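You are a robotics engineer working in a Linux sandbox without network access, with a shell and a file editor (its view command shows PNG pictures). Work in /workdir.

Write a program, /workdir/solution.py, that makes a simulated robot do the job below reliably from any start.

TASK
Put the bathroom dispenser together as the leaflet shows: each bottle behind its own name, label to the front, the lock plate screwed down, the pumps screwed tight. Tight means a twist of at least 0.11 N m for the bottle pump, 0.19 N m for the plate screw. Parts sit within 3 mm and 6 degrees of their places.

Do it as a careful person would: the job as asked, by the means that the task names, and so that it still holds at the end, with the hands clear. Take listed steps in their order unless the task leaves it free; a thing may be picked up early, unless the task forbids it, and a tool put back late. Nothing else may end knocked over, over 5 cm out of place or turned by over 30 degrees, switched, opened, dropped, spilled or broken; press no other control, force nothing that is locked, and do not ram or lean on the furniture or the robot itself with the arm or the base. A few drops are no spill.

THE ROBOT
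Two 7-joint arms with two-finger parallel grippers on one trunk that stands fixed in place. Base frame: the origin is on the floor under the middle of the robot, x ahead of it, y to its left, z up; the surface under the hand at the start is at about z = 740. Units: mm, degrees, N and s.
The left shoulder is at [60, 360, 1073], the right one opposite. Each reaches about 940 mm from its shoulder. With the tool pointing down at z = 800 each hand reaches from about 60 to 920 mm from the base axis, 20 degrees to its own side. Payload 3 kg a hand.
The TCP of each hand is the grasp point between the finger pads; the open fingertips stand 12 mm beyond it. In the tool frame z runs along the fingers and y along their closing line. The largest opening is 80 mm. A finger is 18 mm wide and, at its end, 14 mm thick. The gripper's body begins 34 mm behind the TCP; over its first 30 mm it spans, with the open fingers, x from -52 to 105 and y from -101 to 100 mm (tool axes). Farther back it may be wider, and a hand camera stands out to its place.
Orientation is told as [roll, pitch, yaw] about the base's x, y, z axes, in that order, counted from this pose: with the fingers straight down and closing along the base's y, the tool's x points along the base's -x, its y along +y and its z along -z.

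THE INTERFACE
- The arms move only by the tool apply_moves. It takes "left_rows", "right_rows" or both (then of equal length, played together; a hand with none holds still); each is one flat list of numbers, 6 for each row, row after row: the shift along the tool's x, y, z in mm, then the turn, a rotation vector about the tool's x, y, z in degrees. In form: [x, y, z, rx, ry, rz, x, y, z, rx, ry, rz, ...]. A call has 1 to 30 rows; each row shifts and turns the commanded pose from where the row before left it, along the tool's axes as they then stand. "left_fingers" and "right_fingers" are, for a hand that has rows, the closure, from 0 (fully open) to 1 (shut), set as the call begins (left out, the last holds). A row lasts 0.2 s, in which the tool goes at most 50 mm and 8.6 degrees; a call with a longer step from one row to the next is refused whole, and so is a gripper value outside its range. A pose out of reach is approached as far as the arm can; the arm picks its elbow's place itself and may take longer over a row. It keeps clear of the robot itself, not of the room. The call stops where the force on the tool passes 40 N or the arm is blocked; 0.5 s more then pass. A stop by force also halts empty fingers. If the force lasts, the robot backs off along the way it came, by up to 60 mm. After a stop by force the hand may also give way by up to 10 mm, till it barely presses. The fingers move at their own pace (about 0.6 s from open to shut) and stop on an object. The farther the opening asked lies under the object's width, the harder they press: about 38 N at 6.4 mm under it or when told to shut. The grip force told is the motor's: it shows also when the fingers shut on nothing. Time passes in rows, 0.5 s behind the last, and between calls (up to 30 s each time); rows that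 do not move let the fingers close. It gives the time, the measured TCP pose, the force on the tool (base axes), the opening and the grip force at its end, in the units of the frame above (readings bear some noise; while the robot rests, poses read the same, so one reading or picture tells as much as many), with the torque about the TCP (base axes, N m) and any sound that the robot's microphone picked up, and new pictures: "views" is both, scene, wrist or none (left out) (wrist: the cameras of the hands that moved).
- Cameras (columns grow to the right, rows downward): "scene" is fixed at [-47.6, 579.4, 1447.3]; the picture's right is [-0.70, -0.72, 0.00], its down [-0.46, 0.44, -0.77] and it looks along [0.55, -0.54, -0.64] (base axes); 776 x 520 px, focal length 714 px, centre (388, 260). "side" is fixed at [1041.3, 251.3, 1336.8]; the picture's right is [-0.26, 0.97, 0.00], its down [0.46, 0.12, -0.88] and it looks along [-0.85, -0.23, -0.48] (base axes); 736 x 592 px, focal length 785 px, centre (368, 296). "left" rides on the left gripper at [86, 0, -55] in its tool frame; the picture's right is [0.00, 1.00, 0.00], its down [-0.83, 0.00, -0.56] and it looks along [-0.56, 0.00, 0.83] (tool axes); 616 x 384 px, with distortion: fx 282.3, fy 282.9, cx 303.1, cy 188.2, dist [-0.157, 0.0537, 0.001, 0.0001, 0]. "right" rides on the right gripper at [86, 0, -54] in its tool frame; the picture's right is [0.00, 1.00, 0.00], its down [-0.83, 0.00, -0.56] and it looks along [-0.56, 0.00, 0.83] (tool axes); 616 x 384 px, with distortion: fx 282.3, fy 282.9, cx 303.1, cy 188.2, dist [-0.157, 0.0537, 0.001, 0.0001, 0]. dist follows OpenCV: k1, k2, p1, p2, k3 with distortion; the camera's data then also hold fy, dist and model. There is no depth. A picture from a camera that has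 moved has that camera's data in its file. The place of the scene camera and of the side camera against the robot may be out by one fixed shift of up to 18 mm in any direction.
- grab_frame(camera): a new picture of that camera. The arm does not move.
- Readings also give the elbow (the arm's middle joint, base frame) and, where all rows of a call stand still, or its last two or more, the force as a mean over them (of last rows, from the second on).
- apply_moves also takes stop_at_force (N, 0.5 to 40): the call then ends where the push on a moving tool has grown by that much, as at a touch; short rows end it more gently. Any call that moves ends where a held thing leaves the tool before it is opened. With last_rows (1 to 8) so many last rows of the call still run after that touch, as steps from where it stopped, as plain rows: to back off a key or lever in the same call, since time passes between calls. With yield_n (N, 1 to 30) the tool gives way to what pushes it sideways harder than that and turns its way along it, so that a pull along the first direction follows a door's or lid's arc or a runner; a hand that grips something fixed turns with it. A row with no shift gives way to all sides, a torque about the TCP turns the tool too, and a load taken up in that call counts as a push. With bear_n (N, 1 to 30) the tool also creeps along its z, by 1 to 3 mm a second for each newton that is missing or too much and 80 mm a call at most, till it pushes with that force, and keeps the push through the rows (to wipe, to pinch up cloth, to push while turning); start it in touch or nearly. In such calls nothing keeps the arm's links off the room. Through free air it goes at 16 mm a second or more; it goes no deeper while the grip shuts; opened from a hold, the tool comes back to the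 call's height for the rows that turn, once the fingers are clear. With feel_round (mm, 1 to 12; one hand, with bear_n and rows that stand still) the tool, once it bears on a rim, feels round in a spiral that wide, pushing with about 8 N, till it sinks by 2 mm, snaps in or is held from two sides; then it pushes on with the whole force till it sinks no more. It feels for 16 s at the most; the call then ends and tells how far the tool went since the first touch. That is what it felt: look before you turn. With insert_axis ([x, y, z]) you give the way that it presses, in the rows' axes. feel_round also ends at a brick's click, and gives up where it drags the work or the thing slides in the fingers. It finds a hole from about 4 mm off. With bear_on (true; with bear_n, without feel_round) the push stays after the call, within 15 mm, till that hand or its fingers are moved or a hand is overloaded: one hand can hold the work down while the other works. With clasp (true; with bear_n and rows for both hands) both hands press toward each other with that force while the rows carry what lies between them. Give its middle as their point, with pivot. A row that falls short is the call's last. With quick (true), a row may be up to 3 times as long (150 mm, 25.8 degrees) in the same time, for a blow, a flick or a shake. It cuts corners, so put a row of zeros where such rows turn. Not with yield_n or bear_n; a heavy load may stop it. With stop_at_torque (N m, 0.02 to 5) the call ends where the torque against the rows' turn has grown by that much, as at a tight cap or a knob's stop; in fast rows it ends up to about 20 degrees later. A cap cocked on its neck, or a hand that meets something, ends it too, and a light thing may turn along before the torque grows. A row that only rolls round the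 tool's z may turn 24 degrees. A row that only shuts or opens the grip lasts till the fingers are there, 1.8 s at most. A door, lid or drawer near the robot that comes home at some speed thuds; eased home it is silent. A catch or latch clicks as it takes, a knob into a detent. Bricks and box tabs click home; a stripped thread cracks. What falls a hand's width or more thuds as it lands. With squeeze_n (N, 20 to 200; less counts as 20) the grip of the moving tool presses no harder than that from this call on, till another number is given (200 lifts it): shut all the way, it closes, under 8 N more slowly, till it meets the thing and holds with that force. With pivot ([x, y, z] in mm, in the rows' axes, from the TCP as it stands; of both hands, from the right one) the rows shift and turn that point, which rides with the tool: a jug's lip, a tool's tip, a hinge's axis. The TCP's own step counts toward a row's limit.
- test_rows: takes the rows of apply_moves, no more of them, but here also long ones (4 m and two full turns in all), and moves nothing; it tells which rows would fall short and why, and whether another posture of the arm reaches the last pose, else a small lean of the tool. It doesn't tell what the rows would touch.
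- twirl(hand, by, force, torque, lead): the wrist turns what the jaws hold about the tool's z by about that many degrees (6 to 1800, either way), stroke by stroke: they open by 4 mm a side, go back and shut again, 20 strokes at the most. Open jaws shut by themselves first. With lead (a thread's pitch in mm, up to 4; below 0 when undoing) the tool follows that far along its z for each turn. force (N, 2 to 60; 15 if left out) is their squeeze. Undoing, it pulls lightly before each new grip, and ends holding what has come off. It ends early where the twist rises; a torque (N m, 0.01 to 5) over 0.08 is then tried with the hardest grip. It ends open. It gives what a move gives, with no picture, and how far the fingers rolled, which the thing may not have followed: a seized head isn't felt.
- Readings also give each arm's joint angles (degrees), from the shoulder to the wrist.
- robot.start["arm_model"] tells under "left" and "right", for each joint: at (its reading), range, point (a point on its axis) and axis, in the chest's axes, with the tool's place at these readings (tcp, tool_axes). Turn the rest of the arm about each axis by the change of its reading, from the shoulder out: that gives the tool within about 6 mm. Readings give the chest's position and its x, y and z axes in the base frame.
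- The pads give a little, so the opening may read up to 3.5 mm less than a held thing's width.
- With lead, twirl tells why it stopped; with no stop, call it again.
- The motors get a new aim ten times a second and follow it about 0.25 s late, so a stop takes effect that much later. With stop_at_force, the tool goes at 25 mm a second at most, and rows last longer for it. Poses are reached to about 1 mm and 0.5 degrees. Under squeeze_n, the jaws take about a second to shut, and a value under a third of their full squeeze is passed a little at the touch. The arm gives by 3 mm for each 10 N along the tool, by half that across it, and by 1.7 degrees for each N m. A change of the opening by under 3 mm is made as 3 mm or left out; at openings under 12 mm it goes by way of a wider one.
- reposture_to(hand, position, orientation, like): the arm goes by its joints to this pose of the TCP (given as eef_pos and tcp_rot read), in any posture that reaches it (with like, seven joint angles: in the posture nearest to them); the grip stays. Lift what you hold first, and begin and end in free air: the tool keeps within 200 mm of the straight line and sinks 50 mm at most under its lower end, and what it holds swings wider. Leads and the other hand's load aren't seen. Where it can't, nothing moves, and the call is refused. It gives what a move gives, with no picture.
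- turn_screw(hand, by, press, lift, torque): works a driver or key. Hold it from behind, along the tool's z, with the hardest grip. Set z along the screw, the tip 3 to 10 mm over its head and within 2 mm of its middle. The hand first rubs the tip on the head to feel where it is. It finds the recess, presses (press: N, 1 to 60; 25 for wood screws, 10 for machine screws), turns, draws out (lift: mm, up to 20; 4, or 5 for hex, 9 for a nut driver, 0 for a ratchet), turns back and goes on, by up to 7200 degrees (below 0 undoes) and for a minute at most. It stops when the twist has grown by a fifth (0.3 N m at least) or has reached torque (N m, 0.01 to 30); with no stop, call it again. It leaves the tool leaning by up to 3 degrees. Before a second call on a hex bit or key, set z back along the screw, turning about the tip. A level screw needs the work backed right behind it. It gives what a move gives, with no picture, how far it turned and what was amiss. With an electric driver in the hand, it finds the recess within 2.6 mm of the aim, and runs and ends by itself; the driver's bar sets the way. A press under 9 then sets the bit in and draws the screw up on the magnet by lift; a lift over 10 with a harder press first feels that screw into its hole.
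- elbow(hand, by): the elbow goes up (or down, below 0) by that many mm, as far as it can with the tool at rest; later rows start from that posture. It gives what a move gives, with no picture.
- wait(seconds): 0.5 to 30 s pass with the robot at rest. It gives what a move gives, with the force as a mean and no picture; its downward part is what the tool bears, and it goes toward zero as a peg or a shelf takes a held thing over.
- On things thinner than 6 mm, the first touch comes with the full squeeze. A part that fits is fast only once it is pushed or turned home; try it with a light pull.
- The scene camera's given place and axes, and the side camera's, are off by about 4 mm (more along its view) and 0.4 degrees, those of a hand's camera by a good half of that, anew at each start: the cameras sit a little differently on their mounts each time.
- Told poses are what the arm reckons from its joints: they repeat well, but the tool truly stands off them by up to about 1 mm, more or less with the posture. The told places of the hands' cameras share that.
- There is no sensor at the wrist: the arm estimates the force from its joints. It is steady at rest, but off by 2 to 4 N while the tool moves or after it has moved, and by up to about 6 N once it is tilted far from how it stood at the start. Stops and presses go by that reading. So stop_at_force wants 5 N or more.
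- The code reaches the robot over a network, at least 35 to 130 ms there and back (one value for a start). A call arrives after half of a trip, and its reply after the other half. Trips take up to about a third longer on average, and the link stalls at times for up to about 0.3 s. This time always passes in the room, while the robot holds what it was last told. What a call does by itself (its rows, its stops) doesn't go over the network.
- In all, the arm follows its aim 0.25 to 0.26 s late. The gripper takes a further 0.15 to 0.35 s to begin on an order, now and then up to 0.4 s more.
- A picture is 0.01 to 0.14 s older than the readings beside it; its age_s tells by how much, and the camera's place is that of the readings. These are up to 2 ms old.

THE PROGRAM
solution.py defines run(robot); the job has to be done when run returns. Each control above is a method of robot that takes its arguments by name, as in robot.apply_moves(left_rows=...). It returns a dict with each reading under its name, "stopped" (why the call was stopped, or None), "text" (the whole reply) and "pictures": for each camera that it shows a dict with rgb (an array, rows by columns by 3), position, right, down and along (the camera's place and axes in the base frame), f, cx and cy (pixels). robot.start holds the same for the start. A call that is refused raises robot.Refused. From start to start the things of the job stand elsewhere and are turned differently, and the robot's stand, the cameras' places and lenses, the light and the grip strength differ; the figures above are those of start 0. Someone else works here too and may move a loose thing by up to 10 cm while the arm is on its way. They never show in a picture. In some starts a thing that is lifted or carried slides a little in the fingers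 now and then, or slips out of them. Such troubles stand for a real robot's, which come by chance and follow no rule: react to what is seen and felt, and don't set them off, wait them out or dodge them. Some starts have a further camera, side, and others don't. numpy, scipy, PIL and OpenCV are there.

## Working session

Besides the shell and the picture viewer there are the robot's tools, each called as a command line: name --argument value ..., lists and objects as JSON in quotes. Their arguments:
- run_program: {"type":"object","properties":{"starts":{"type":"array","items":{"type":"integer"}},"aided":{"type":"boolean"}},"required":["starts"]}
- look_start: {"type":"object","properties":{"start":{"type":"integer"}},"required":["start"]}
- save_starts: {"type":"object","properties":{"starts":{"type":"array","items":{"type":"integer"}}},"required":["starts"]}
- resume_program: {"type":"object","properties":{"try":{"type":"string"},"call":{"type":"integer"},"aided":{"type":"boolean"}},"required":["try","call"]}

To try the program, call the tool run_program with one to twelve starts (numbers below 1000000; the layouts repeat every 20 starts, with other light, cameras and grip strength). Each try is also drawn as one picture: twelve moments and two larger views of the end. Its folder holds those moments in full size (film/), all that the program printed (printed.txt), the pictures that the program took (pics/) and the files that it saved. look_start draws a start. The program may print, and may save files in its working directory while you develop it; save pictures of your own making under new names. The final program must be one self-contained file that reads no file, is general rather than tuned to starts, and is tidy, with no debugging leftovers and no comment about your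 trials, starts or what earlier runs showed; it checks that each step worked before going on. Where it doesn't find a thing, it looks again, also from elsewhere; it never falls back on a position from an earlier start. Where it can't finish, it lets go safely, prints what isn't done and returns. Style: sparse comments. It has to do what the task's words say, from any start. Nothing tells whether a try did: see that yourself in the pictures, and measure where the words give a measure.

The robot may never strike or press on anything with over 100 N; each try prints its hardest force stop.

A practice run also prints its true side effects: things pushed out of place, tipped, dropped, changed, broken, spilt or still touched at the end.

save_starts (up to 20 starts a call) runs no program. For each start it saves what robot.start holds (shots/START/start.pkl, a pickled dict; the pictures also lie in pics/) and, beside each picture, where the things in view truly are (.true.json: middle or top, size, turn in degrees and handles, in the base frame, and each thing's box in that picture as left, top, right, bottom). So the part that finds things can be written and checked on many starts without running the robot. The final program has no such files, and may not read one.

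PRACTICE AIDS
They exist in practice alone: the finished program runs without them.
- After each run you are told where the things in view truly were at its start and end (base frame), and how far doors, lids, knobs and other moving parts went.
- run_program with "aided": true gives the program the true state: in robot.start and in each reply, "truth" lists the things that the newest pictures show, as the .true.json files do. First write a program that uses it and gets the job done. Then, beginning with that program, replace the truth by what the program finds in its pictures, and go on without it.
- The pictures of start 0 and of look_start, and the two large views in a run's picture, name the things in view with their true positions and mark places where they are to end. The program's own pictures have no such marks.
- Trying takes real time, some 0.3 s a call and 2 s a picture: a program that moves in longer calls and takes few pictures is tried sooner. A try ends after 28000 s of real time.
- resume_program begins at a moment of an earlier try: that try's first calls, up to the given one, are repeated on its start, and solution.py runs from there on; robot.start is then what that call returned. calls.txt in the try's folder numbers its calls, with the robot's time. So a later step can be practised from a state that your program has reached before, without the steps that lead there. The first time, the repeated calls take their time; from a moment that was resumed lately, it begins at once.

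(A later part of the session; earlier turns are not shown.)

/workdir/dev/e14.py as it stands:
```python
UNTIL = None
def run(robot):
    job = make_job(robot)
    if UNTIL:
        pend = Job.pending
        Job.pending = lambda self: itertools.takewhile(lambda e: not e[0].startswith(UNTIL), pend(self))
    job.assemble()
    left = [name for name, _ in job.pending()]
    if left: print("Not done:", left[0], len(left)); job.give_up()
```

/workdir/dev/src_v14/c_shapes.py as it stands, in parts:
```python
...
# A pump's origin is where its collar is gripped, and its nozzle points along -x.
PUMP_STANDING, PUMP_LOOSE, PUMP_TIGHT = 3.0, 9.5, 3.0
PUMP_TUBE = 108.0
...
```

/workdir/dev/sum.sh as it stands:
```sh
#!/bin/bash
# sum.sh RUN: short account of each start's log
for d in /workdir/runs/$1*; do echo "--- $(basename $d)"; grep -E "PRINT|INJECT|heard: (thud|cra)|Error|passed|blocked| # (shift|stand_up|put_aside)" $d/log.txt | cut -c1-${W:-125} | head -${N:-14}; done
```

```bash
cd /workdir; sed -i 's/^PUMP_STANDING, PUMP_LOOSE, PUMP_TIGHT = 3.0, 9.5, 3.0/PUMP_STANDING, PUMP_LOOSE = 3.0, 9.5/' dev/src/c_shapes.py; dev/mk.sh dev/src/dbg.py dev/e14.py; cat dev/src/dbg.py | head -190; cat dev/src/h_run.py
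```

```text
2979 solution.py


import pickle, builtins, time as _time, os, traceback
np.set_printoptions(suppress=True, precision=1, linewidth=220)
_print = builtins.print
DBG = dict(link=None, truth={}, n=0, job=None, quiet=0)
def log(*a):
    with open("log.txt", "a") as f: _print("%4.0f" % DBG["t"] if "t" in DBG else "", *a, file=f)
def print(*a):
    log("PRINT", *a); _print(*a)
_call = Link.call
def _logged(self, control, **a):
    DBG["link"] = self; DBG["calls"] = DBG.get("calls", 0) + 1
    r = _call(self, control, **a); DBG["t"] = r["time"]
    for l in r["text"].split("\n"):
        if l and not l.startswith(("time", "left_", "right_", "chest", "left joints", "right joints", "stops so far")) and "picture" not in l: log("   >>", l[:130])
    if r.get("pictures") and r.get("truth"): DBG["truth"] = r["truth"]
    return r
Link.call = _logged
TNAME = {"board": "board", "holder": "holder", "lock plate": "lock plate", "screwdriver": "driver", "screw": "plate screw", "pump": "pump"}
def vs_truth(t):
    key = TNAME.get(t.name, t.name.split()[0])
    c = t.middle if t.name != "board" else t.p
    T = [q for q in DBG["truth"] if key in q["name"]]
    if not T: return ""
    q = min(T, key=lambda q: norm(vec(*q["centre"]) - c)); e = c - q["centre"]
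    if t.name == "board": e[2] = 0
    return "| err %5.1f %5.1f %5.1f tyaw %d tilt %d" % (*e, wrap(q["yaw"] + 90), q["tilt"])
def tilt_of(t): return np.degrees(np.arccos(np.clip(t.R[2, 2], -1, 1)))
_fit = fit
def fit(thing, views, *a, **k):
    p0, R0 = thing.pose
    m = _fit(thing, views, *a, **k)
    key = (id(thing), getattr(views[0], "n", 0)); prev = DBG.get("lastfit", (None, 0)); DBG["lastfit"] = key, max(m, prev[1]) if prev[0] == key else m
    if not thing.name or prev[0] == key and m <= prev[1] + 0.01: return m
    log("  fit %-10s m%.2f v%s" % (thing.name[:10], m, ",".join(str(getattr(v, "n", "?")) for v in views)), thing.p, "yaw %.1f tilt %.1f" % (heading(thing.R[:, 2]) if thing.lies else thing.yaw, tilt_of(thing)), "d", thing.p - p0, "%.1f" % norm(rotvec_of(thing.R @ R0.T)), "HELD" if thing.held else "", vs_truth(thing))
    with open("fits.pkl", "ab") as f: pickle.dump(dict(views=[v.n for v in views], name=thing.name, before=(p0, R0), after=thing.pose, match=m, held=thing.carrier.name if thing.held else None, error=views[0].lens.error, t=DBG.get("t"),
        others=[(o.name, o.pose) for o in DBG["job"].scene.resting(thing)], truth=DBG["truth"]), f)
    return m
_fit_area = fit_area
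def fit_area(thing, views, others):
    p0, R0 = thing.pose; m = _fit_area(thing, views, others)
    if m > 0.3 or thing.found: log("  area %-10s m%.2f v%s" % (thing.name[:10], m, ",".join(str(v.n) for v in views)), thing.p, "yaw %.0f tilt %.0f" % (heading(thing.R[:, 2]), tilt_of(thing)), vs_truth(thing))
    with open("fits.pkl", "ab") as f: pickle.dump(dict(views=[v.n for v in views], name=thing.name, before=(p0, R0), after=thing.pose, match=m, held=None, error=views[0].lens.error, t=DBG.get("t"),
        others=[(o.name, o.pose) for o in others], truth=DBG["truth"]), f)
    return m
_view = Hand.view
def _v(self):
    v = _view(self); DBG["n"] += 1; v.n = DBG["n"]; pic = dict(self.link.now["pictures"][self.name])
    cv2.imwrite("v%03d.png" % v.n, pic.pop("rgb")[:, :, ::-1])
    pickle.dump(dict(pic=pic, arm=self.name, tool=self.pose, width=self.width, mount=self.lens.mount, wood=self.lens.wood, error=self.lens.error, truth=self.link.now.get("truth"), other=(self.other.pose, self.other.width),
        loads=[(h.load.name, h.load.pose) for h in (self, self.other) if h.load]), open("v%03d.pkl" % v.n, "wb"))
    log(" view", v.n, self.name, self.pose[0], self.read("tcp_rot"), "q", np.round(self.read("joint angles")).astype(int), "elb", np.round(self.read("elbow")).astype(int))
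    return v
Hand.view = _v
def st(arm, tag=""):
    log(tag, arm.name[0], arm.pose[0], arm.read("tcp_rot"), "F", arm.read("wrist_force"), "Tz", arm.read("torque")[2], "w", arm.width)
def traced(cls, *names, state=False):
    for name in names:
        def wrap_(f, name=name):
            def g(self, *a, **k):
                if not state: log("#", name, *[getattr(x, "name", "") for x in a], "call", DBG.get("calls"))
                r = f(self, *a, **k)
                if state: st(self, "  %s -> %s" % (name, np.round(r, 1) if isinstance(r, float) else r))
                return r
            return g
        if hasattr(cls, name): setattr(cls, name, wrap_(getattr(cls, name)))
_init = Finder.__init__
def _i(self, link):
    DBG["job"] = self; _init(self, link)
Finder.__init__ = _i
_faces = Finder.faces
def _f(self, b, views):
    r = _faces(self, b, views); log("  faces", b.name, "yaw %.0f" % b.yaw, {k: round(v, 2) for k, v in r.items()}, vs_truth(b)); return r
Finder.faces = _f
traced(Finder, "survey", "calibrate", "find", "spot", "read_label", "read_tags")
traced(Hand, "pick", "push", "hover", "withdraw", "find_load")
traced(Hand, "close_on", "lower", "is_caught", state=True)
traced(Arm, "sink", "settle", state=True)
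traced(Mover, "hand_over", "set_down", "fetch", "shift", "sweep", "gather", "shed", "shed", "stand_up", "put_aside")
traced(Job, "seat_bottle", "lay_plate", "take_plate", "take_driver", "return_driver", "start_screw", "true_plate", "run_down", "tighten_screw", "set_pump", "tighten_pump")
def describe(thing, g):
    p, R = grip_on(thing, g); s = "yaw %.0f" % swing_twist(R)[1]
    if g.rough: s += " z%.0f lean%.0f open%.0f" % (g.pose[0][2], np.degrees(np.arcsin(-g.pose[1][2, 2])), g.opening)
    if g.start: s += " skew%.0f off%.0f" % (norm(rotvec_of(g.start[1] @ g.pose[1].T)), norm(g.start[0] - g.pose[0]))
    return s
_plan = Mover.plan
def _p(self, thing, *a, **k):
    t0 = _time.process_time(); r = _plan(self, thing, *a, **k)
    if len(a) > 1 or k: return r
    log("  plan", thing.name, r and ("%.2f" % r.cost, r.hand.name, describe(thing, r.grasp)), "%.1fs" % (_time.process_time() - t0)); return r
Mover.plan = _p

import io, base64
def _shared():
    d = {k: v for k, v in globals().items() if isinstance(v, (type, Model)) and getattr(v, "__module__", None) == Job.__module__ or isinstance(v, Model)}
    d.update({"B" + k: v for k, v in BOTTLES.items()}); return d
def checkpoint(job, name):
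    log("=====", name, "call", DBG.get("calls"))
    ids = {id(v): k for k, v in _shared().items()}; link = job.left.link; ids[id(link.robot)] = "robot"; ids[id(link.now)] = "now"
    class P(pickle.Pickler):
        def persistent_id(self, o): return ids.get(id(o))
    with open("state%03d.pkl" % DBG.get("calls", 0), "wb") as f: P(f).dump((job, DBG["n"], DBG.get("calls", 0)))
def restore(robot, blob):
    d = dict(_shared(), robot=robot, now=robot.start)
    class U(pickle.Unpickler):
        def persistent_load(self, k): return d[k]
    job, DBG["n"], DBG["calls"] = U(io.BytesIO(base64.b64decode(blob))).load(); DBG["job"] = job
    for t in job.scene.things: t.__dict__.setdefault("phantoms", []); t.__dict__.setdefault("support", 0)
    for h in job.hands: h.__dict__.setdefault("misses", []); h.__dict__.setdefault("strained", False)
    job.__dict__.setdefault("proud", {s: 0 for s in job.__dict__.get("snug", ())}); job.__dict__.setdefault("redone", Counter())
    if job.driver_home: job.driver_home.model = DRIVER
    return job
_pending = Job.pending
def _pe(self):
    for name, step in _pending(self):
        yield name, (lambda name=name, step=step: (checkpoint(self, name), _tb(step)()))
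def _tb(f):
    def g(*a, **k):
        try: return f(*a, **k)
        except Trouble: raise
        except Exception:
            log("PRINT BUG", traceback.format_exc()); raise
    return g
Job.pending = _pe; Job.recover = _tb(Job.recover)
_grip = Arm.grip
def _gr(self, opening, squeeze=None):
    w = _grip(self, opening, squeeze)
    if opening == 0 and squeeze and squeeze != 20 or opening == 0 and squeeze and sys._getframe(1).f_code.co_name == "close_on": log("  shut w", w)
    return w
import sys
Arm.grip = _gr
def after(cls, name, fn):
    f = getattr(cls, name)
    def g(self, *a, **k):
        r = f(self, *a, **k); fn(self, r, *a); return r
    setattr(cls, name, g)
after(Job, "feel_head", lambda j, r, h, s, y: log("proud %.1f" % r, vs_truth(s)))
after(Job, "turn_pump", lambda j, r, h, p, a: log("@ stroke", h.name[0], "%.0f left %.0f" % (a, j.to_turn[p]), r if r is None else "twist %.2f" % r))
after(Finder, "read_nozzle", lambda j, r, p: log("@ lag %.1f" % r, vs_truth(p)))
after(Job, "stroke", lambda j, r, h, idle: log("@ drive", h.name[0], r, "idle %.2f" % idle, vs_truth(min(j.screws, key=lambda s: norm(s.p - h.pose[0])))))
after(Arm, "nudge", lambda h, r, *a: log("@ nudge %.2f" % r))
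_re = Arm.raise_elbow
def _r(self):
    n, q, e = DBG.get("calls"), self.read("joint angles"), self.read("elbow"); _re(self)
    if DBG.get("calls") != n: log("@ elbow", self.name, np.round(q), e[2], "->", np.round(self.read("joint angles")), self.read("elbow")[2])
Arm.raise_elbow = _r
_uw = Arm.unwind
def _u(self, *a):
    q = self.read("joint angles"); _uw(self, *a); log("@ unwind", self.name, np.round(q), "->", np.round(self.read("joint angles")), np.round(self.pose[0]))
Arm.unwind = _u
after(Arm, "hoist", lambda h, r, *a: st(h, "hoist"))
_go = Arm.go
def _g(self, *goals, **k):
    if k.get("step") == 22.0: log("  low way", *[g[0] for g in goals])
    return _go(self, *goals, **k)
Arm.go = _g
STATE = None
def make_job(robot):
    return restore(robot, STATE) if STATE else Job(Link(robot))

# fault injection: DROPS = [(name, nth pick, travel mm)]
DROPS = []
_picks = Counter()
_close_on = Hand.close_on
def _co(self, thing, grasp):
    _close_on(self, thing, grasp)
    kind = thing.name.split()[-1]; _picks[kind] += 1
    DBG["drop" + self.name] = next((d for k, n, d in DROPS if k == kind and n == _picks[kind]), None)
Hand.close_on = _co
_play = Arm.play
def _pl(self, rows, opening=None, **options):
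    left = DBG.get("drop" + self.name)
    if left is None or not self.load or options: return _play(self, rows, opening, **options)
    run = np.cumsum([norm(r[:3]) for r in rows])
    if run[-1] < left:
        DBG["drop" + self.name] = left - run[-1]; return _play(self, rows, opening, **options)
    k = int(np.searchsorted(run, left)); DBG["drop" + self.name] = None
    if k > 1: _play(self, rows[:k - 1], opening)
    log("INJECT drop", self.load.name, self.load.middle)
    _play(self, (rows[max(k - 1, 0):] + [STILL] * 4)[:4], min(80, self.width + 14))
    _play(self, [STILL] * 4); _play(self, [STILL], 0); self.aim, self.aim_known = self.pose, False
    return "the held thing left the tool (injected)"
Arm.play = _pl


def run(robot):
    job = Job(Link(robot))
    job.assemble()
    undone = [name for name, _ in job.pending()]
    if undone:
        job.give_up()
        print(f"Not done: {'; '.join(undone)}.")
```

run_program --starts '[110,111,112,113,114,115,116,117,118,119]' --aided true

```text
start 110: the program ran to its end; ended at 1645 s after 994 calls; force stops 0; side effects: none; picture: runs/072_start110/film.png
truly, at the start (base frame, mm): shampoo dispenser bottle middle [366.0, 266.0, 817.0], turned -163.0 degrees; shower gel dispenser bottle middle [498.0, 240.0, 817.0], turned -90.0 degrees; lotion dispenser bottle middle [400.0, 158.0, 817.0], turned -26.0 degrees; lock plate middle [408.0, -50.0, 764.0], turned -90.0 degrees; bottle pump middle [351.0, -255.0, 823.0], turned -90.0 degrees; bottle pump middle [395.0, -316.0, 764.0], turned -94.0 degrees; bottle pump middle [481.0, -275.0, 823.0], turned -90.0 degrees; plate screw middle [338.0, 137.0, 753.0], turned 128.0 degrees; plate screw middle [354.0, 50.0, 753.0], turned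 142.0 degrees; dispenser leaflet middle [685.0, -50.0, 873.0], turned -90.0 degrees; dispenser holder middle [513.0, -50.0, 811.0], turned -90.0 degrees; dispenser job board middle [428.0, -50.0, 800.0], turned -90.0 degrees; cross screwdriver middle [328.0, -110.0, 765.0], turned -90.0 degrees
truly, at the end (base frame, mm): shampoo dispenser bottle middle [512.0, 20.0, 829.0], turned -91.0 degrees; shower gel dispenser bottle middle [512.0, -50.0, 829.0], turned -91.0 degrees; lotion dispenser bottle middle [511.0, -120.0, 829.0], turned -91.0 degrees; lock plate middle [512.0, -50.0, 875.0], turned -90.0 degrees; bottle pump middle [505.0, -50.0, 860.0], turned -91.0 degrees; bottle pump middle [505.0, 20.0, 860.0], turned -92.0 degrees; bottle pump middle [505.0, -120.0, 860.0], turned -90.0 degrees; plate screw middle [512.0, 72.0, 873.0], turned -2.0 degrees; plate screw middle [511.0, -172.0, 873.0], turned -25.0 degrees; dispenser leaflet middle [685.0, -50.0, 873.0], turned -90.0 degrees; dispenser holder middle [512.0, -50.0, 811.0], turned -90.0 degrees; dispenser job board middle [428.0, -50.0, 800.0], turned -90.0 degrees; cross screwdriver middle [327.0, -109.0, 765.0], turned -89.0 degrees

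start 111: the program ran to its end; ended at 1672 s after 952 calls; force stops 0; side effects: none; picture: runs/072_start111/film.png
truly, at the start (base frame, mm): shampoo dispenser bottle middle [407.0, 184.0, 817.0], turned 37.0 degrees; shower gel dispenser bottle middle [568.0, 206.0, 817.0], turned -124.0 degrees; lotion dispenser bottle middle [468.0, 105.0, 817.0], turned -90.0 degrees; lock plate middle [458.0, -100.0, 764.0], turned -90.0 degrees; bottle pump middle [401.0, -305.0, 823.0], turned -90.0 degrees; bottle pump middle [463.0, -365.0, 764.0], turned 90.0 degrees; bottle pump middle [531.0, -325.0, 823.0], turned -90.0 degrees; plate screw middle [378.0, 45.0, 762.0], turned -90.0 degrees; plate screw middle [378.0, -15.0, 762.0], turned -90.0 degrees; cross screwdriver middle [378.0, -160.0, 765.0], turned -90.0 degrees; dispenser holder middle [563.0, -100.0, 811.0], turned -90.0 degrees; dispenser job board middle [478.0, -100.0, 800.0], turned -90.0 degrees; dispenser leaflet middle [739.0, -108.0, 873.0], turned -90.0 degrees
truly, at the end (base frame, mm): shampoo dispenser bottle middle [562.0, -30.0, 829.0], turned -91.0 degrees; shower gel dispenser bottle middle [562.0, -100.0, 829.0], turned -91.0 degrees; lotion dispenser bottle middle [562.0, -170.0, 829.0], turned -91.0 degrees; lock plate middle [561.0, -101.0, 875.0], turned -90.0 degrees; bottle pump middle [555.0, -100.0, 860.0], turned -92.0 degrees; bottle pump middle [555.0, -30.0, 860.0], turned -91.0 degrees; bottle pump middle [555.0, -170.0, 860.0], turned -92.0 degrees; plate screw middle [562.0, 22.0, 873.0], turned 110.0 degrees; plate screw middle [562.0, -222.0, 873.0], turned 68.0 degrees; dispenser leaflet middle [739.0, -108.0, 873.0], turned -90.0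 degrees; dispenser holder middle [562.0, -100.0, 811.0], turned -90.0 degrees; dispenser job board middle [478.0, -100.0, 800.0], turned -90.0 degrees; cross screwdriver middle [378.0, -159.0, 765.0], turned -90.0 degrees

start 112: the program ran to its end; ended at 1627 s after 960 calls; force stops 0; side effects: none; picture: runs/072_start112/film.png
truly, at the start (base frame, mm): shampoo dispenser bottle middle [353.0, 200.0, 817.0], turned -90.0 degrees; shower gel dispenser bottle middle [498.0, 190.0, 817.0], turned -90.0 degrees; lotion dispenser bottle middle [427.0, 87.0, 817.0], turned -136.0 degrees; lock plate middle [408.0, -100.0, 764.0], turned -90.0 degrees; bottle pump middle [351.0, -305.0, 823.0], turned -90.0 degrees; bottle pump middle [392.0, -373.0, 764.0], turned -105.0 degrees; bottle pump middle [481.0, -325.0, 823.0], turned -90.0 degrees; plate screw middle [328.0, 45.0, 762.0], turned -90.0 degrees; plate screw middle [328.0, -15.0, 762.0], turned -90.0 degrees; dispenser leaflet middle [685.0, -112.0, 873.0], turned -90.0 degrees; dispenser holder middle [513.0, -100.0, 811.0], turned -90.0 degrees; dispenser job board middle [428.0, -100.0, 800.0], turned -90.0 degrees; cross screwdriver middle [328.0, -160.0, 765.0], turned -90.0 degrees
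truly, at the end (base frame, mm): shampoo dispenser bottle middle [512.0, -30.0, 829.0], turned -91.0 degrees; shower gel dispenser bottle middle [512.0, -100.0, 829.0], turned -91.0 degrees; lotion dispenser bottle middle [513.0, -170.0, 829.0], turned -91.0 degrees; lock plate middle [513.0, -101.0, 875.0], turned -90.0 degrees; bottle pump middle [506.0, -100.0, 860.0], turned -89.0 degrees; bottle pump middle [505.0, -30.0, 860.0], turned -89.0 degrees; bottle pump middle [506.0, -170.0, 860.0], turned -90.0 degrees; plate screw middle [512.0, 22.0, 873.0], turned 71.0 degrees; plate screw middle [513.0, -222.0, 873.0], turned 59.0 degrees; dispenser leaflet middle [685.0, -112.0, 873.0], turned -90.0 degrees; dispenser holder middle [512.0, -100.0, 811.0], turned -90.0 degrees; dispenser job board middle [428.0, -100.0, 800.0], turned -90.0 degrees; cross screwdriver middle [328.0, -160.0, 765.0], turned -90.0 degrees

start 113: the program ran to its end; ended at 2026 s after 1157 calls; force stops 0; side effects: none; picture: runs/072_start113/film.png
truly, at the start (base frame, mm): shampoo dispenser bottle middle [414.0, 183.0, 817.0], turned 51.0 degrees; shower gel dispenser bottle middle [548.0, 190.0, 817.0], turned -90.0 degrees; lotion dispenser bottle middle [482.0, 83.0, 817.0], turned 127.0 degrees; lock plate middle [458.0, -100.0, 764.0], turned -90.0 degrees; bottle pump middle [401.0, -305.0, 823.0], turned -90.0 degrees; bottle pump middle [465.0, -360.0, 764.0], turned -75.0 degrees; bottle pump middle [531.0, -325.0, 823.0], turned -90.0 degrees; plate screw middle [378.0, 45.0, 762.0], turned -90.0 degrees; plate screw middle [378.0, -15.0, 762.0], turned -90.0 degrees; dispenser leaflet middle [736.0, -129.0, 873.0], turned -92.0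 degrees; dispenser holder middle [563.0, -100.0, 811.0], turned -90.0 degrees; dispenser job board middle [478.0, -100.0, 800.0], turned -90.0 degrees; cross screwdriver middle [378.0, -160.0, 765.0], turned -90.0 degrees
truly, at the end (base frame, mm): shampoo dispenser bottle middle [562.0, -30.0, 829.0], turned -91.0 degrees; shower gel dispenser bottle middle [563.0, -100.0, 829.0], turned -90.0 degrees; lotion dispenser bottle middle [564.0, -170.0, 829.0], turned -90.0 degrees; lock plate middle [563.0, -100.0, 875.0], turned -89.0 degrees; bottle pump middle [556.0, -100.0, 860.0], turned -89.0 degrees; bottle pump middle [556.0, -30.0, 860.0], turned -90.0 degrees; bottle pump middle [557.0, -170.0, 860.0], turned -88.0 degrees; plate screw middle [562.0, 22.0, 873.0], turned 115.0 degrees; plate screw middle [564.0, -222.0, 873.0], turned 124.0 degrees; dispenser leaflet middle [736.0, -129.0, 873.0], turned -92.0 degrees; dispenser holder middle [563.0, -100.0, 811.0], turned -89.0 degrees; dispenser job board middle [478.0, -100.0, 800.0], turned -90.0 degrees; cross screwdriver middle [379.0, -159.0, 765.0], turned -89.0 degrees
Could not put a pump on the shower gel bottle: the right arm was stopped: stopped in row 14 (right hand): the held thing left the tool; the commanded pose is now the measured one.
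Could not put a pump on the shower gel bottle: the right arm was stopped: stopped in row 6 (right hand): the held thing left the tool; the commanded pose is now the measured one.
Could not put a pump on the shampoo bottle: the right arm was stopped: stopped in row 28 (right hand): the held thing left the tool; the commanded pose is now the measured one.
Could not put a pump on the shampoo bottle: the left arm was stopped: stopped in row 12 (left hand): the held thing left the tool; the commanded pose is now the measured one.

start 114: the program ran to its end; ended at 1592 s after 982 calls; force stops 1, the hardest at 40 N; side effects: none; picture: runs/072_start114/film.png
truly, at the start (base frame, mm): shampoo dispenser bottle middle [403.0, 150.0, 817.0], turned -90.0 degrees; shower gel dispenser bottle middle [548.0, 140.0, 817.0], turned -90.0 degrees; lotion dispenser bottle middle [458.0, 43.0, 817.0], turned 147.0 degrees; lock plate middle [458.0, -150.0, 764.0], turned -90.0 degrees; bottle pump middle [401.0, -355.0, 823.0], turned -90.0 degrees; bottle pump middle [441.0, -445.0, 823.0], turned -90.0 degrees; bottle pump middle [531.0, -375.0, 823.0], turned -90.0 degrees; plate screw middle [378.0, -5.0, 762.0], turned -90.0 degrees; plate screw middle [378.0, -65.0, 762.0], turned -90.0 degrees; dispenser holder middle [563.0, -150.0, 811.0], turned -90.0 degrees; dispenser leaflet middle [737.0, -143.0, 873.0], turned -90.0 degrees; cross screwdriver middle [378.0, -210.0, 765.0], turned -90.0 degrees; dispenser job board middle [478.0, -150.0, 800.0], turned -90.0 degrees
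truly, at the end (base frame, mm): shampoo dispenser bottle middle [562.0, -80.0, 829.0], turned -91.0 degrees; shower gel dispenser bottle middle [562.0, -150.0, 829.0], turned -91.0 degrees; lotion dispenser bottle middle [562.0, -220.0, 829.0], turned -91.0 degrees; lock plate middle [563.0, -149.0, 875.0], turned -90.0 degrees; bottle pump middle [555.0, -150.0, 860.0], turned -92.0 degrees; bottle pump middle [555.0, -80.0, 860.0], turned -90.0 degrees; bottle pump middle [555.0, -220.0, 860.0], turned -90.0 degrees; plate screw middle [562.0, -28.0, 873.0], turned 71.0 degrees; plate screw middle [562.0, -272.0, 873.0], turned 96.0 degrees; dispenser leaflet middle [737.0, -143.0, 873.0], turned -90.0 degrees; dispenser holder middle [562.0, -150.0, 811.0], turned -90.0 degrees; dispenser job board middle [478.0, -150.0, 800.0], turned -90.0 degrees; cross screwdriver middle [379.0, -210.0, 765.0], turned -90.0 degrees
Could not tighten the right screw: the screwdriver's bit does not reach the plate where it should.

start 115: the program ran to its end; ended at 1613 s after 978 calls; force stops 0; side effects: none; picture: runs/072_start115/film.png
truly, at the start (base frame, mm): shampoo dispenser bottle middle [403.0, 300.0, 817.0], turned -90.0 degrees; shower gel dispenser bottle middle [539.0, 271.0, 817.0], turned 93.0 degrees; lotion dispenser bottle middle [468.0, 205.0, 817.0], turned -90.0 degrees; lock plate middle [458.0, 0.0, 764.0], turned -90.0 degrees; bottle pump middle [401.0, -205.0, 823.0], turned -90.0 degrees; bottle pump middle [441.0, -295.0, 823.0], turned -90.0 degrees; bottle pump middle [531.0, -225.0, 823.0], turned -90.0 degrees; plate screw middle [359.0, 184.0, 754.0], turned 144.0 degrees; plate screw middle [378.0, 85.0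, 762.0], turned -90.0 degrees; dispenser leaflet middle [739.0, -82.0, 873.0], turned -90.0 degrees; dispenser holder middle [563.0, 0.0, 811.0], turned -90.0 degrees; cross screwdriver middle [378.0, -60.0, 765.0], turned -90.0 degrees; dispenser job board middle [478.0, 0.0, 800.0], turned -90.0 degrees
truly, at the end (base frame, mm): shampoo dispenser bottle middle [563.0, 71.0, 829.0], turned -91.0 degrees; shower gel dispenser bottle middle [562.0, 1.0, 829.0], turned -91.0 degrees; lotion dispenser bottle middle [562.0, -69.0, 829.0], turned -91.0 degrees; lock plate middle [562.0, 1.0, 875.0], turned -90.0 degrees; bottle pump middle [555.0, 1.0, 860.0], turned -92.0 degrees; bottle pump middle [556.0, 71.0, 860.0], turned -90.0 degrees; bottle pump middle [555.0, -69.0, 860.0], turned -91.0 degrees; plate screw middle [563.0, 123.0, 873.0], turned -52.0 degrees; plate screw middle [562.0, -121.0, 873.0], turned 111.0 degrees; dispenser leaflet middle [739.0, -82.0, 873.0], turned -90.0 degrees; dispenser holder middle [562.0, 1.0, 811.0], turned -90.0 degrees; dispenser job board middle [478.0, 0.0, 800.0], turned -90.0 degrees; cross screwdriver middle [378.0, -61.0, 765.0], turned -90.0 degrees
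Could not seat the shampoo bottle: the left arm was stopped: stopped in row 7 (left hand): the held thing left the tool; the commanded pose is now the measured one.

start 116: the program ran to its end; ended at 1435 s after 855 calls; force stops 0; side effects: none; picture: runs/072_start116/film.png
truly, at the start (base frame, mm): shampoo dispenser bottle middle [403.0, 250.0, 817.0], turned -90.0 degrees; shower gel dispenser bottle middle [559.0, 247.0, 817.0], turned 52.0 degrees; lotion dispenser bottle middle [468.0, 155.0, 817.0], turned -90.0 degrees; lock plate middle [458.0, -50.0, 764.0], turned -90.0 degrees; bottle pump middle [401.0, -255.0, 823.0], turned -90.0 degrees; bottle pump middle [441.0, -345.0, 823.0], turned -90.0 degrees; bottle pump middle [531.0, -275.0, 823.0], turned -90.0 degrees; plate screw middle [378.0, 95.0, 762.0], turned -90.0 degrees; plate screw middle [378.0, 35.0, 762.0], turned -90.0 degrees; dispenser holder middle [563.0, -50.0, 811.0], turned -90.0 degrees; dispenser job board middle [478.0, -50.0, 800.0], turned -90.0 degrees; cross screwdriver middle [378.0, -110.0, 765.0], turned -90.0 degrees; dispenser leaflet middle [736.0, -50.0, 873.0], turned -91.0 degrees
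truly, at the end (base frame, mm): shampoo dispenser bottle middle [563.0, 20.0, 829.0], turned -91.0 degrees; shower gel dispenser bottle middle [563.0, -50.0, 829.0], turned -91.0 degrees; lotion dispenser bottle middle [562.0, -120.0, 829.0], turned -91.0 degrees; lock plate middle [562.0, -50.0, 875.0], turned -90.0 degrees; bottle pump middle [556.0, -51.0, 860.0], turned -88.0 degrees; bottle pump middle [556.0, 20.0, 860.0], turned -92.0 degrees; bottle pump middle [556.0, -120.0, 860.0], turned -91.0 degrees; plate screw middle [563.0, 72.0, 873.0], turned 110.0 degrees; plate screw middle [562.0, -172.0, 873.0], turned 103.0 degrees; dispenser leaflet middle [736.0, -50.0, 873.0], turned -91.0 degrees; dispenser holder middle [563.0, -50.0, 811.0], turned -90.0 degrees; dispenser job board middle [478.0, -50.0, 800.0], turned -90.0 degrees; cross screwdriver middle [377.0, -110.0, 765.0], turned -90.0 degrees

start 117: the program ran to its end; ended at 1091 s after 641 calls; force stops 0; side effects: none; picture: runs/072_start117/film.png
truly, at the start (base frame, mm): shampoo dispenser bottle middle [503.0, 300.0, 817.0], turned -90.0 degrees; shower gel dispenser bottle middle [661.0, 290.0, 817.0], turned 111.0 degrees; lotion dispenser bottle middle [568.0, 205.0, 817.0], turned -90.0 degrees; lock plate middle [558.0, 0.0, 764.0], turned -90.0 degrees; bottle pump middle [501.0, -205.0, 823.0], turned -90.0 degrees; bottle pump middle [541.0, -295.0, 823.0], turned -90.0 degrees; bottle pump middle [631.0, -225.0, 823.0], turned -90.0 degrees; plate screw middle [491.0, 178.0, 754.0], turned -86.0 degrees; plate screw middle [478.0, 85.0, 762.0], turned -90.0 degrees; cross screwdriver middle [478.0, -60.0, 765.0], turned -90.0 degrees;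 dispenser holder middle [663.0, 0.0, 811.0], turned -90.0 degrees; dispenser job board middle [578.0, 0.0, 800.0], turned -90.0 degrees; dispenser leaflet middle [838.0, -4.0, 873.0], turned -91.0 degrees
truly, at the end (base frame, mm): shampoo dispenser bottle middle [663.0, 70.0, 829.0], turned -90.0 degrees; shower gel dispenser bottle middle [663.0, 0.0, 829.0], turned -90.0 degrees; lotion dispenser bottle middle [663.0, -70.0, 829.0], turned -90.0 degrees; lock plate middle [663.0, 0.0, 875.0], turned -90.0 degrees; bottle pump middle [501.0, -205.0, 823.0], turned -90.0 degrees; bottle pump middle [541.0, -295.0, 823.0], turned -90.0 degrees; bottle pump middle [631.0, -225.0, 823.0], turned -90.0 degrees; plate screw middle [663.0, -122.0, 875.0], turned 63.0 degrees; plate screw middle [616.0, -93.0, 758.0], turned -90.0 degrees
Could not seat the shampoo bottle: the left arm was stopped: stopped in row 10 (left hand): the held thing left the tool; the commanded pose is now the measured one.
Could not seat the shower gel bottle: the right arm was stopped: stopped in row 3 (right hand): the held thing left the tool; the commanded pose is now the measured one.
Could not put in the right screw: the right arm was stopped: stopped in row 24 (right hand): the held thing left the tool; the commanded pose is now the measured one.
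Could not put in the left screw: no hand can get at the screw.
Could not put in the left screw: no hand can get at the screw.
Could not put in the left screw: no hand can get at the screw.
Could not put in the left screw: no hand can get at the screw.
Could not put in the left screw: no hand can get at the screw.
Could not put in the left screw: no hand can get at the screw.
Could not put in the left screw: no hand can get at the screw.
Could not put in the left screw: no hand can get at the screw.
Could not put in the left screw: no hand can get at the screw.
Could not put in the left screw: no hand can get at the screw.
Could not put in the left screw: no hand can get at the screw.
Could not put in the left screw: no hand can get at the screw.
Could not put in the left screw: no hand can get at the screw.
Could not put in the left screw: no hand can get at the screw.
Not done: put in the left screw 12

start 118: the program ran to its end; ended at 1686 s after 969 calls; force stops 0; side effects: none; picture: runs/072_start118/film.png
truly, at the start (base frame, mm): shampoo dispenser bottle middle [453.0, 150.0, 817.0], turned -90.0 degrees; shower gel dispenser bottle middle [598.0, 140.0, 817.0], turned -90.0 degrees; lotion dispenser bottle middle [518.0, 55.0, 817.0], turned -90.0 degrees; lock plate middle [508.0, -150.0, 764.0], turned -90.0 degrees; bottle pump middle [451.0, -355.0, 823.0], turned -90.0 degrees; bottle pump middle [502.0, -394.0, 764.0], turned 108.0 degrees; bottle pump middle [581.0, -375.0, 823.0], turned -90.0 degrees; plate screw middle [428.0, -5.0, 762.0], turned -90.0 degrees; plate screw middle [428.0, -65.0, 762.0], turned -90.0 degrees; cross screwdriver middle [428.0, -210.0, 765.0], turned -90.0 degrees; dispenser holder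 middle [613.0, -150.0, 811.0], turned -90.0 degrees; dispenser job board middle [528.0, -150.0, 800.0], turned -90.0 degrees; dispenser leaflet middle [785.0, -150.0, 873.0], turned -90.0 degrees
truly, at the end (base frame, mm): shampoo dispenser bottle middle [611.0, -80.0, 829.0], turned -91.0 degrees; shower gel dispenser bottle middle [611.0, -150.0, 829.0], turned -91.0 degrees; lotion dispenser bottle middle [611.0, -220.0, 829.0], turned -91.0 degrees; lock plate middle [612.0, -150.0, 875.0], turned -90.0 degrees; bottle pump middle [604.0, -150.0, 860.0], turned -93.0 degrees; bottle pump middle [605.0, -80.0, 860.0], turned -91.0 degrees; bottle pump middle [604.0, -220.0, 860.0], turned -90.0 degrees; plate screw middle [611.0, -28.0, 873.0], turned 80.0 degrees; plate screw middle [611.0, -272.0, 873.0], turned 63.0 degrees; dispenser leaflet middle [785.0, -150.0, 873.0], turned -90.0 degrees; dispenser holder middle [611.0, -150.0, 811.0], turned -90.0 degrees; dispenser job board middle [528.0, -150.0, 800.0], turned -90.0 degrees; cross screwdriver middle [428.0, -210.0, 765.0], turned -90.0 degrees

start 119: the program ran to its end; ended at 3536 s after 1486 calls; force stops 1, the hardest at 40 N; side effects: none; picture: runs/072_start119/film.png
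truly, at the start (base frame, mm): shampoo dispenser bottle middle [453.0, 150.0, 817.0], turned -90.0 degrees; shower gel dispenser bottle middle [598.0, 140.0, 817.0], turned -90.0 degrees; lotion dispenser bottle middle [529.0, 67.0, 817.0], turned -135.0 degrees; lock plate middle [508.0, -150.0, 764.0], turned -90.0 degrees; bottle pump middle [451.0, -355.0, 823.0], turned -90.0 degrees; bottle pump middle [501.0, -403.0, 764.0], turned 84.0 degrees; bottle pump middle [581.0, -375.0, 823.0], turned -90.0 degrees; plate screw middle [428.0, -5.0, 762.0], turned -90.0 degrees; plate screw middle [428.0, -65.0, 762.0], turned -90.0 degrees; cross screwdriver middle [428.0, -210.0, 765.0], turned -90.0 degrees; dispenser job board middle [528.0, -150.0, 800.0], turned -90.0 degrees; dispenser leaflet middle [793.0, -160.0, 873.0], turned -90.0 degrees; dispenser holder middle [613.0, -150.0, 811.0], turned -90.0 degrees
truly, at the end (base frame, mm): shampoo dispenser bottle middle [610.0, 110.0, 829.0], turned -108.0 degrees; shower gel dispenser bottle middle [589.0, 45.0, 829.0], turned -109.0 degrees; lotion dispenser bottle middle [566.0, -22.0, 829.0], turned -109.0 degrees; lock plate middle [589.0, 44.0, 875.0], turned -108.0 degrees; bottle pump middle [372.0, -100.0, 823.0], turned -102.0 degrees; bottle pump middle [458.0, -360.0, 754.0], turned -111.0 degrees; bottle pump middle [560.0, -20.0, 860.0], turned -109.0 degrees; plate screw middle [627.0, 160.0, 873.0], turned 89.0 degrees; plate screw middle [550.0, -71.0, 873.0], turned 83.0 degrees
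Could not tighten the right screw: the right arm was stopped: stopped in row 9 (right hand): the held thing left the tool; the commanded pose is now the measured one.
Could not tighten the right screw: the right arm was stopped: stopped in row 8 (right hand): the held thing left the tool; the commanded pose is now the measured one.
Could not tighten the right screw: the left arm was stopped: stopped in row 14 (left hand): the held thing left the tool; the commanded pose is now the measured one.
Could not tighten the left screw: the right arm was stopped: stopped in row 27 (right hand): the held thing left the tool; the commanded pose is now the measured one.
Could not put a pump on the shower gel bottle: the pump was not found.
Could not put a pump on the shower gel bottle: the right arm was stopped: stopped in row 18 (right hand): the force on the tool passed its limit at 40 N (the readings are from after the stop); the commanded pose is now the measured one.
Could not put a pump on the shower gel bottle: the right arm was stopped: stopped in row 9 (right hand): the held thing left the tool; the commanded pose is now the measured one.
Could not put a pump on the shower gel bottle: the pump was not found.
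Could not put a pump on the shower gel bottle: the pump was not found.
Could not put a pump on the shower gel bottle: the pump was not found.
Could not put a pump on the shower gel bottle: the pump was not found.
Could not put a pump on the shower gel bottle: the pump was not found.
Could not put a pump on the shower gel bottle: the pump was not found.
Could not put a pump on the shower gel bottle: the pump was not found.
Could not put a pump on the shower gel bottle: the pump was not found.
Could not put a pump on the shower gel bottle: the pump was not found.
Could not put a pump on the shower gel bottle: the pump was not found.
Could not put a pump on the shower gel bottle: the pump was not found.
Not done: put a pump on the shower gel bottle 5
```

```bash
cd /workdir; N=40 W=150 dev/sum.sh 072_start119; grep -n "=====" runs/072_start119/log.txt | cut -c1-100
```

```text
--- 072_start119
 806 PRINT Could not tighten the right screw: the right arm was stopped: stopped in row 9 (right hand): the held thing left the tool; the commanded po
 899 PRINT Could not tighten the right screw: the right arm was stopped: stopped in row 8 (right hand): the held thing left the tool; the commanded po
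1000 # shift screwdriver  call 623
1129 PRINT Could not tighten the right screw: the left arm was stopped: stopped in row 14 (left hand): the held thing left the tool; the commanded pos
1264    >> heard: thud
1264 PRINT Could not tighten the left screw: the right arm was stopped: stopped in row 27 (right hand): the held thing left the tool; the commanded po
1363 # shift screwdriver  call 780
1849 PRINT Could not put a pump on the shower gel bottle: the pump was not found.
1878 # stand_up pump   call 1017
1878 # shift pump  call 1017
1935    >> stopped in row 18 (right hand): the force on the tool passed its limit at 40 N (the readings are from after the stop); the command
1935 PRINT Could not put a pump on the shower gel bottle: the right arm was stopped: stopped in row 18 (right hand): the force on the tool passed its 
1975 # stand_up pump   call 1052
1981    >> heard: thud
1981 PRINT Could not put a pump on the shower gel bottle: the right arm was stopped: stopped in row 9 (right hand): the held thing left the tool; the 
2105 PRINT Could not put a pump on the shower gel bottle: the pump was not found.
2248 PRINT Could not put a pump on the shower gel bottle: the pump was not found.
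2388 PRINT Could not put a pump on the shower gel bottle: the pump was not found.
2535 PRINT Could not put a pump on the shower gel bottle: the pump was not found.
2684 PRINT Could not put a pump on the shower gel bottle: the pump was not found.
2824 PRINT Could not put a pump on the shower gel bottle: the pump was not found.
2962 PRINT Could not put a pump on the shower gel bottle: the pump was not found.
3100 PRINT Could not put a pump on the shower gel bottle: the pump was not found.
3238 PRINT Could not put a pump on the shower gel bottle: the pump was not found.
3370 PRINT Could not put a pump on the shower gel bottle: the pump was not found.
3508 PRINT Could not put a pump on the shower gel bottle: the pump was not found.
3508 PRINT Not done: put a pump on the shower gel bottle 5
1: ===== find the parts call None
66:  87 ===== seat the lotion bottle call 38
111: 146 ===== seat the shampoo bottle call 77
159: 213 ===== take the lock plate call 118
177: 235 ===== seat the shower gel bottle call 132
216: 288 ===== lay the lock plate call 161
248: 326 ===== put in the right screw call 187
296: 378 ===== turn in the right screw call 234
321: 485 ===== put in the left screw call 312
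364: 532 ===== turn in the left screw call 350
393: 681 ===== turn in the right screw call 459
414: 745 ===== tighten the right screw call 507
449: 821 ===== tighten the right screw call 549
494: 915 ===== tighten the right screw call 595
597:1150 ===== tighten the right screw call 686
654:1258 ===== tighten the left screw call 739
663:1280 ===== tighten the left screw call 752
767:1521 ===== put the screwdriver back call 855
791:1567 ===== put a pump on the lotion bottle call 875
834:1618 ===== tighten the pump on the lotion bottle call 904
877:1718 ===== put a pump on the shower gel bottle call 963
924:1865 ===== put a pump on the shower gel bottle call 1009
977:1975 ===== put a pump on the shower gel bottle call 1052
990:1997 ===== put a pump on the shower gel bottle call 1066
1033:2136 ===== put a pump on the shower gel bottle call 1104
1075:2282 ===== put a pump on the shower gel bottle call 1143
1117:2424 ===== put a pump on the shower gel bottle call 1181
1157:2568 ===== put a pump on the shower gel bottle call 1220
1197:2715 ===== put a pump on the shower gel bottle call 1259
1235:2854 ===== put a pump on the shower gel bottle call 1297
1274:2993 ===== put a pump on the shower gel bottle call 1335
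1318:3132 ===== put a pump on the shower gel bottle call 1373
1359:3270 ===== put a pump on the shower gel bottle call 1411
1403:3403 ===== put a pump on the shower gel bottle call 1449
```

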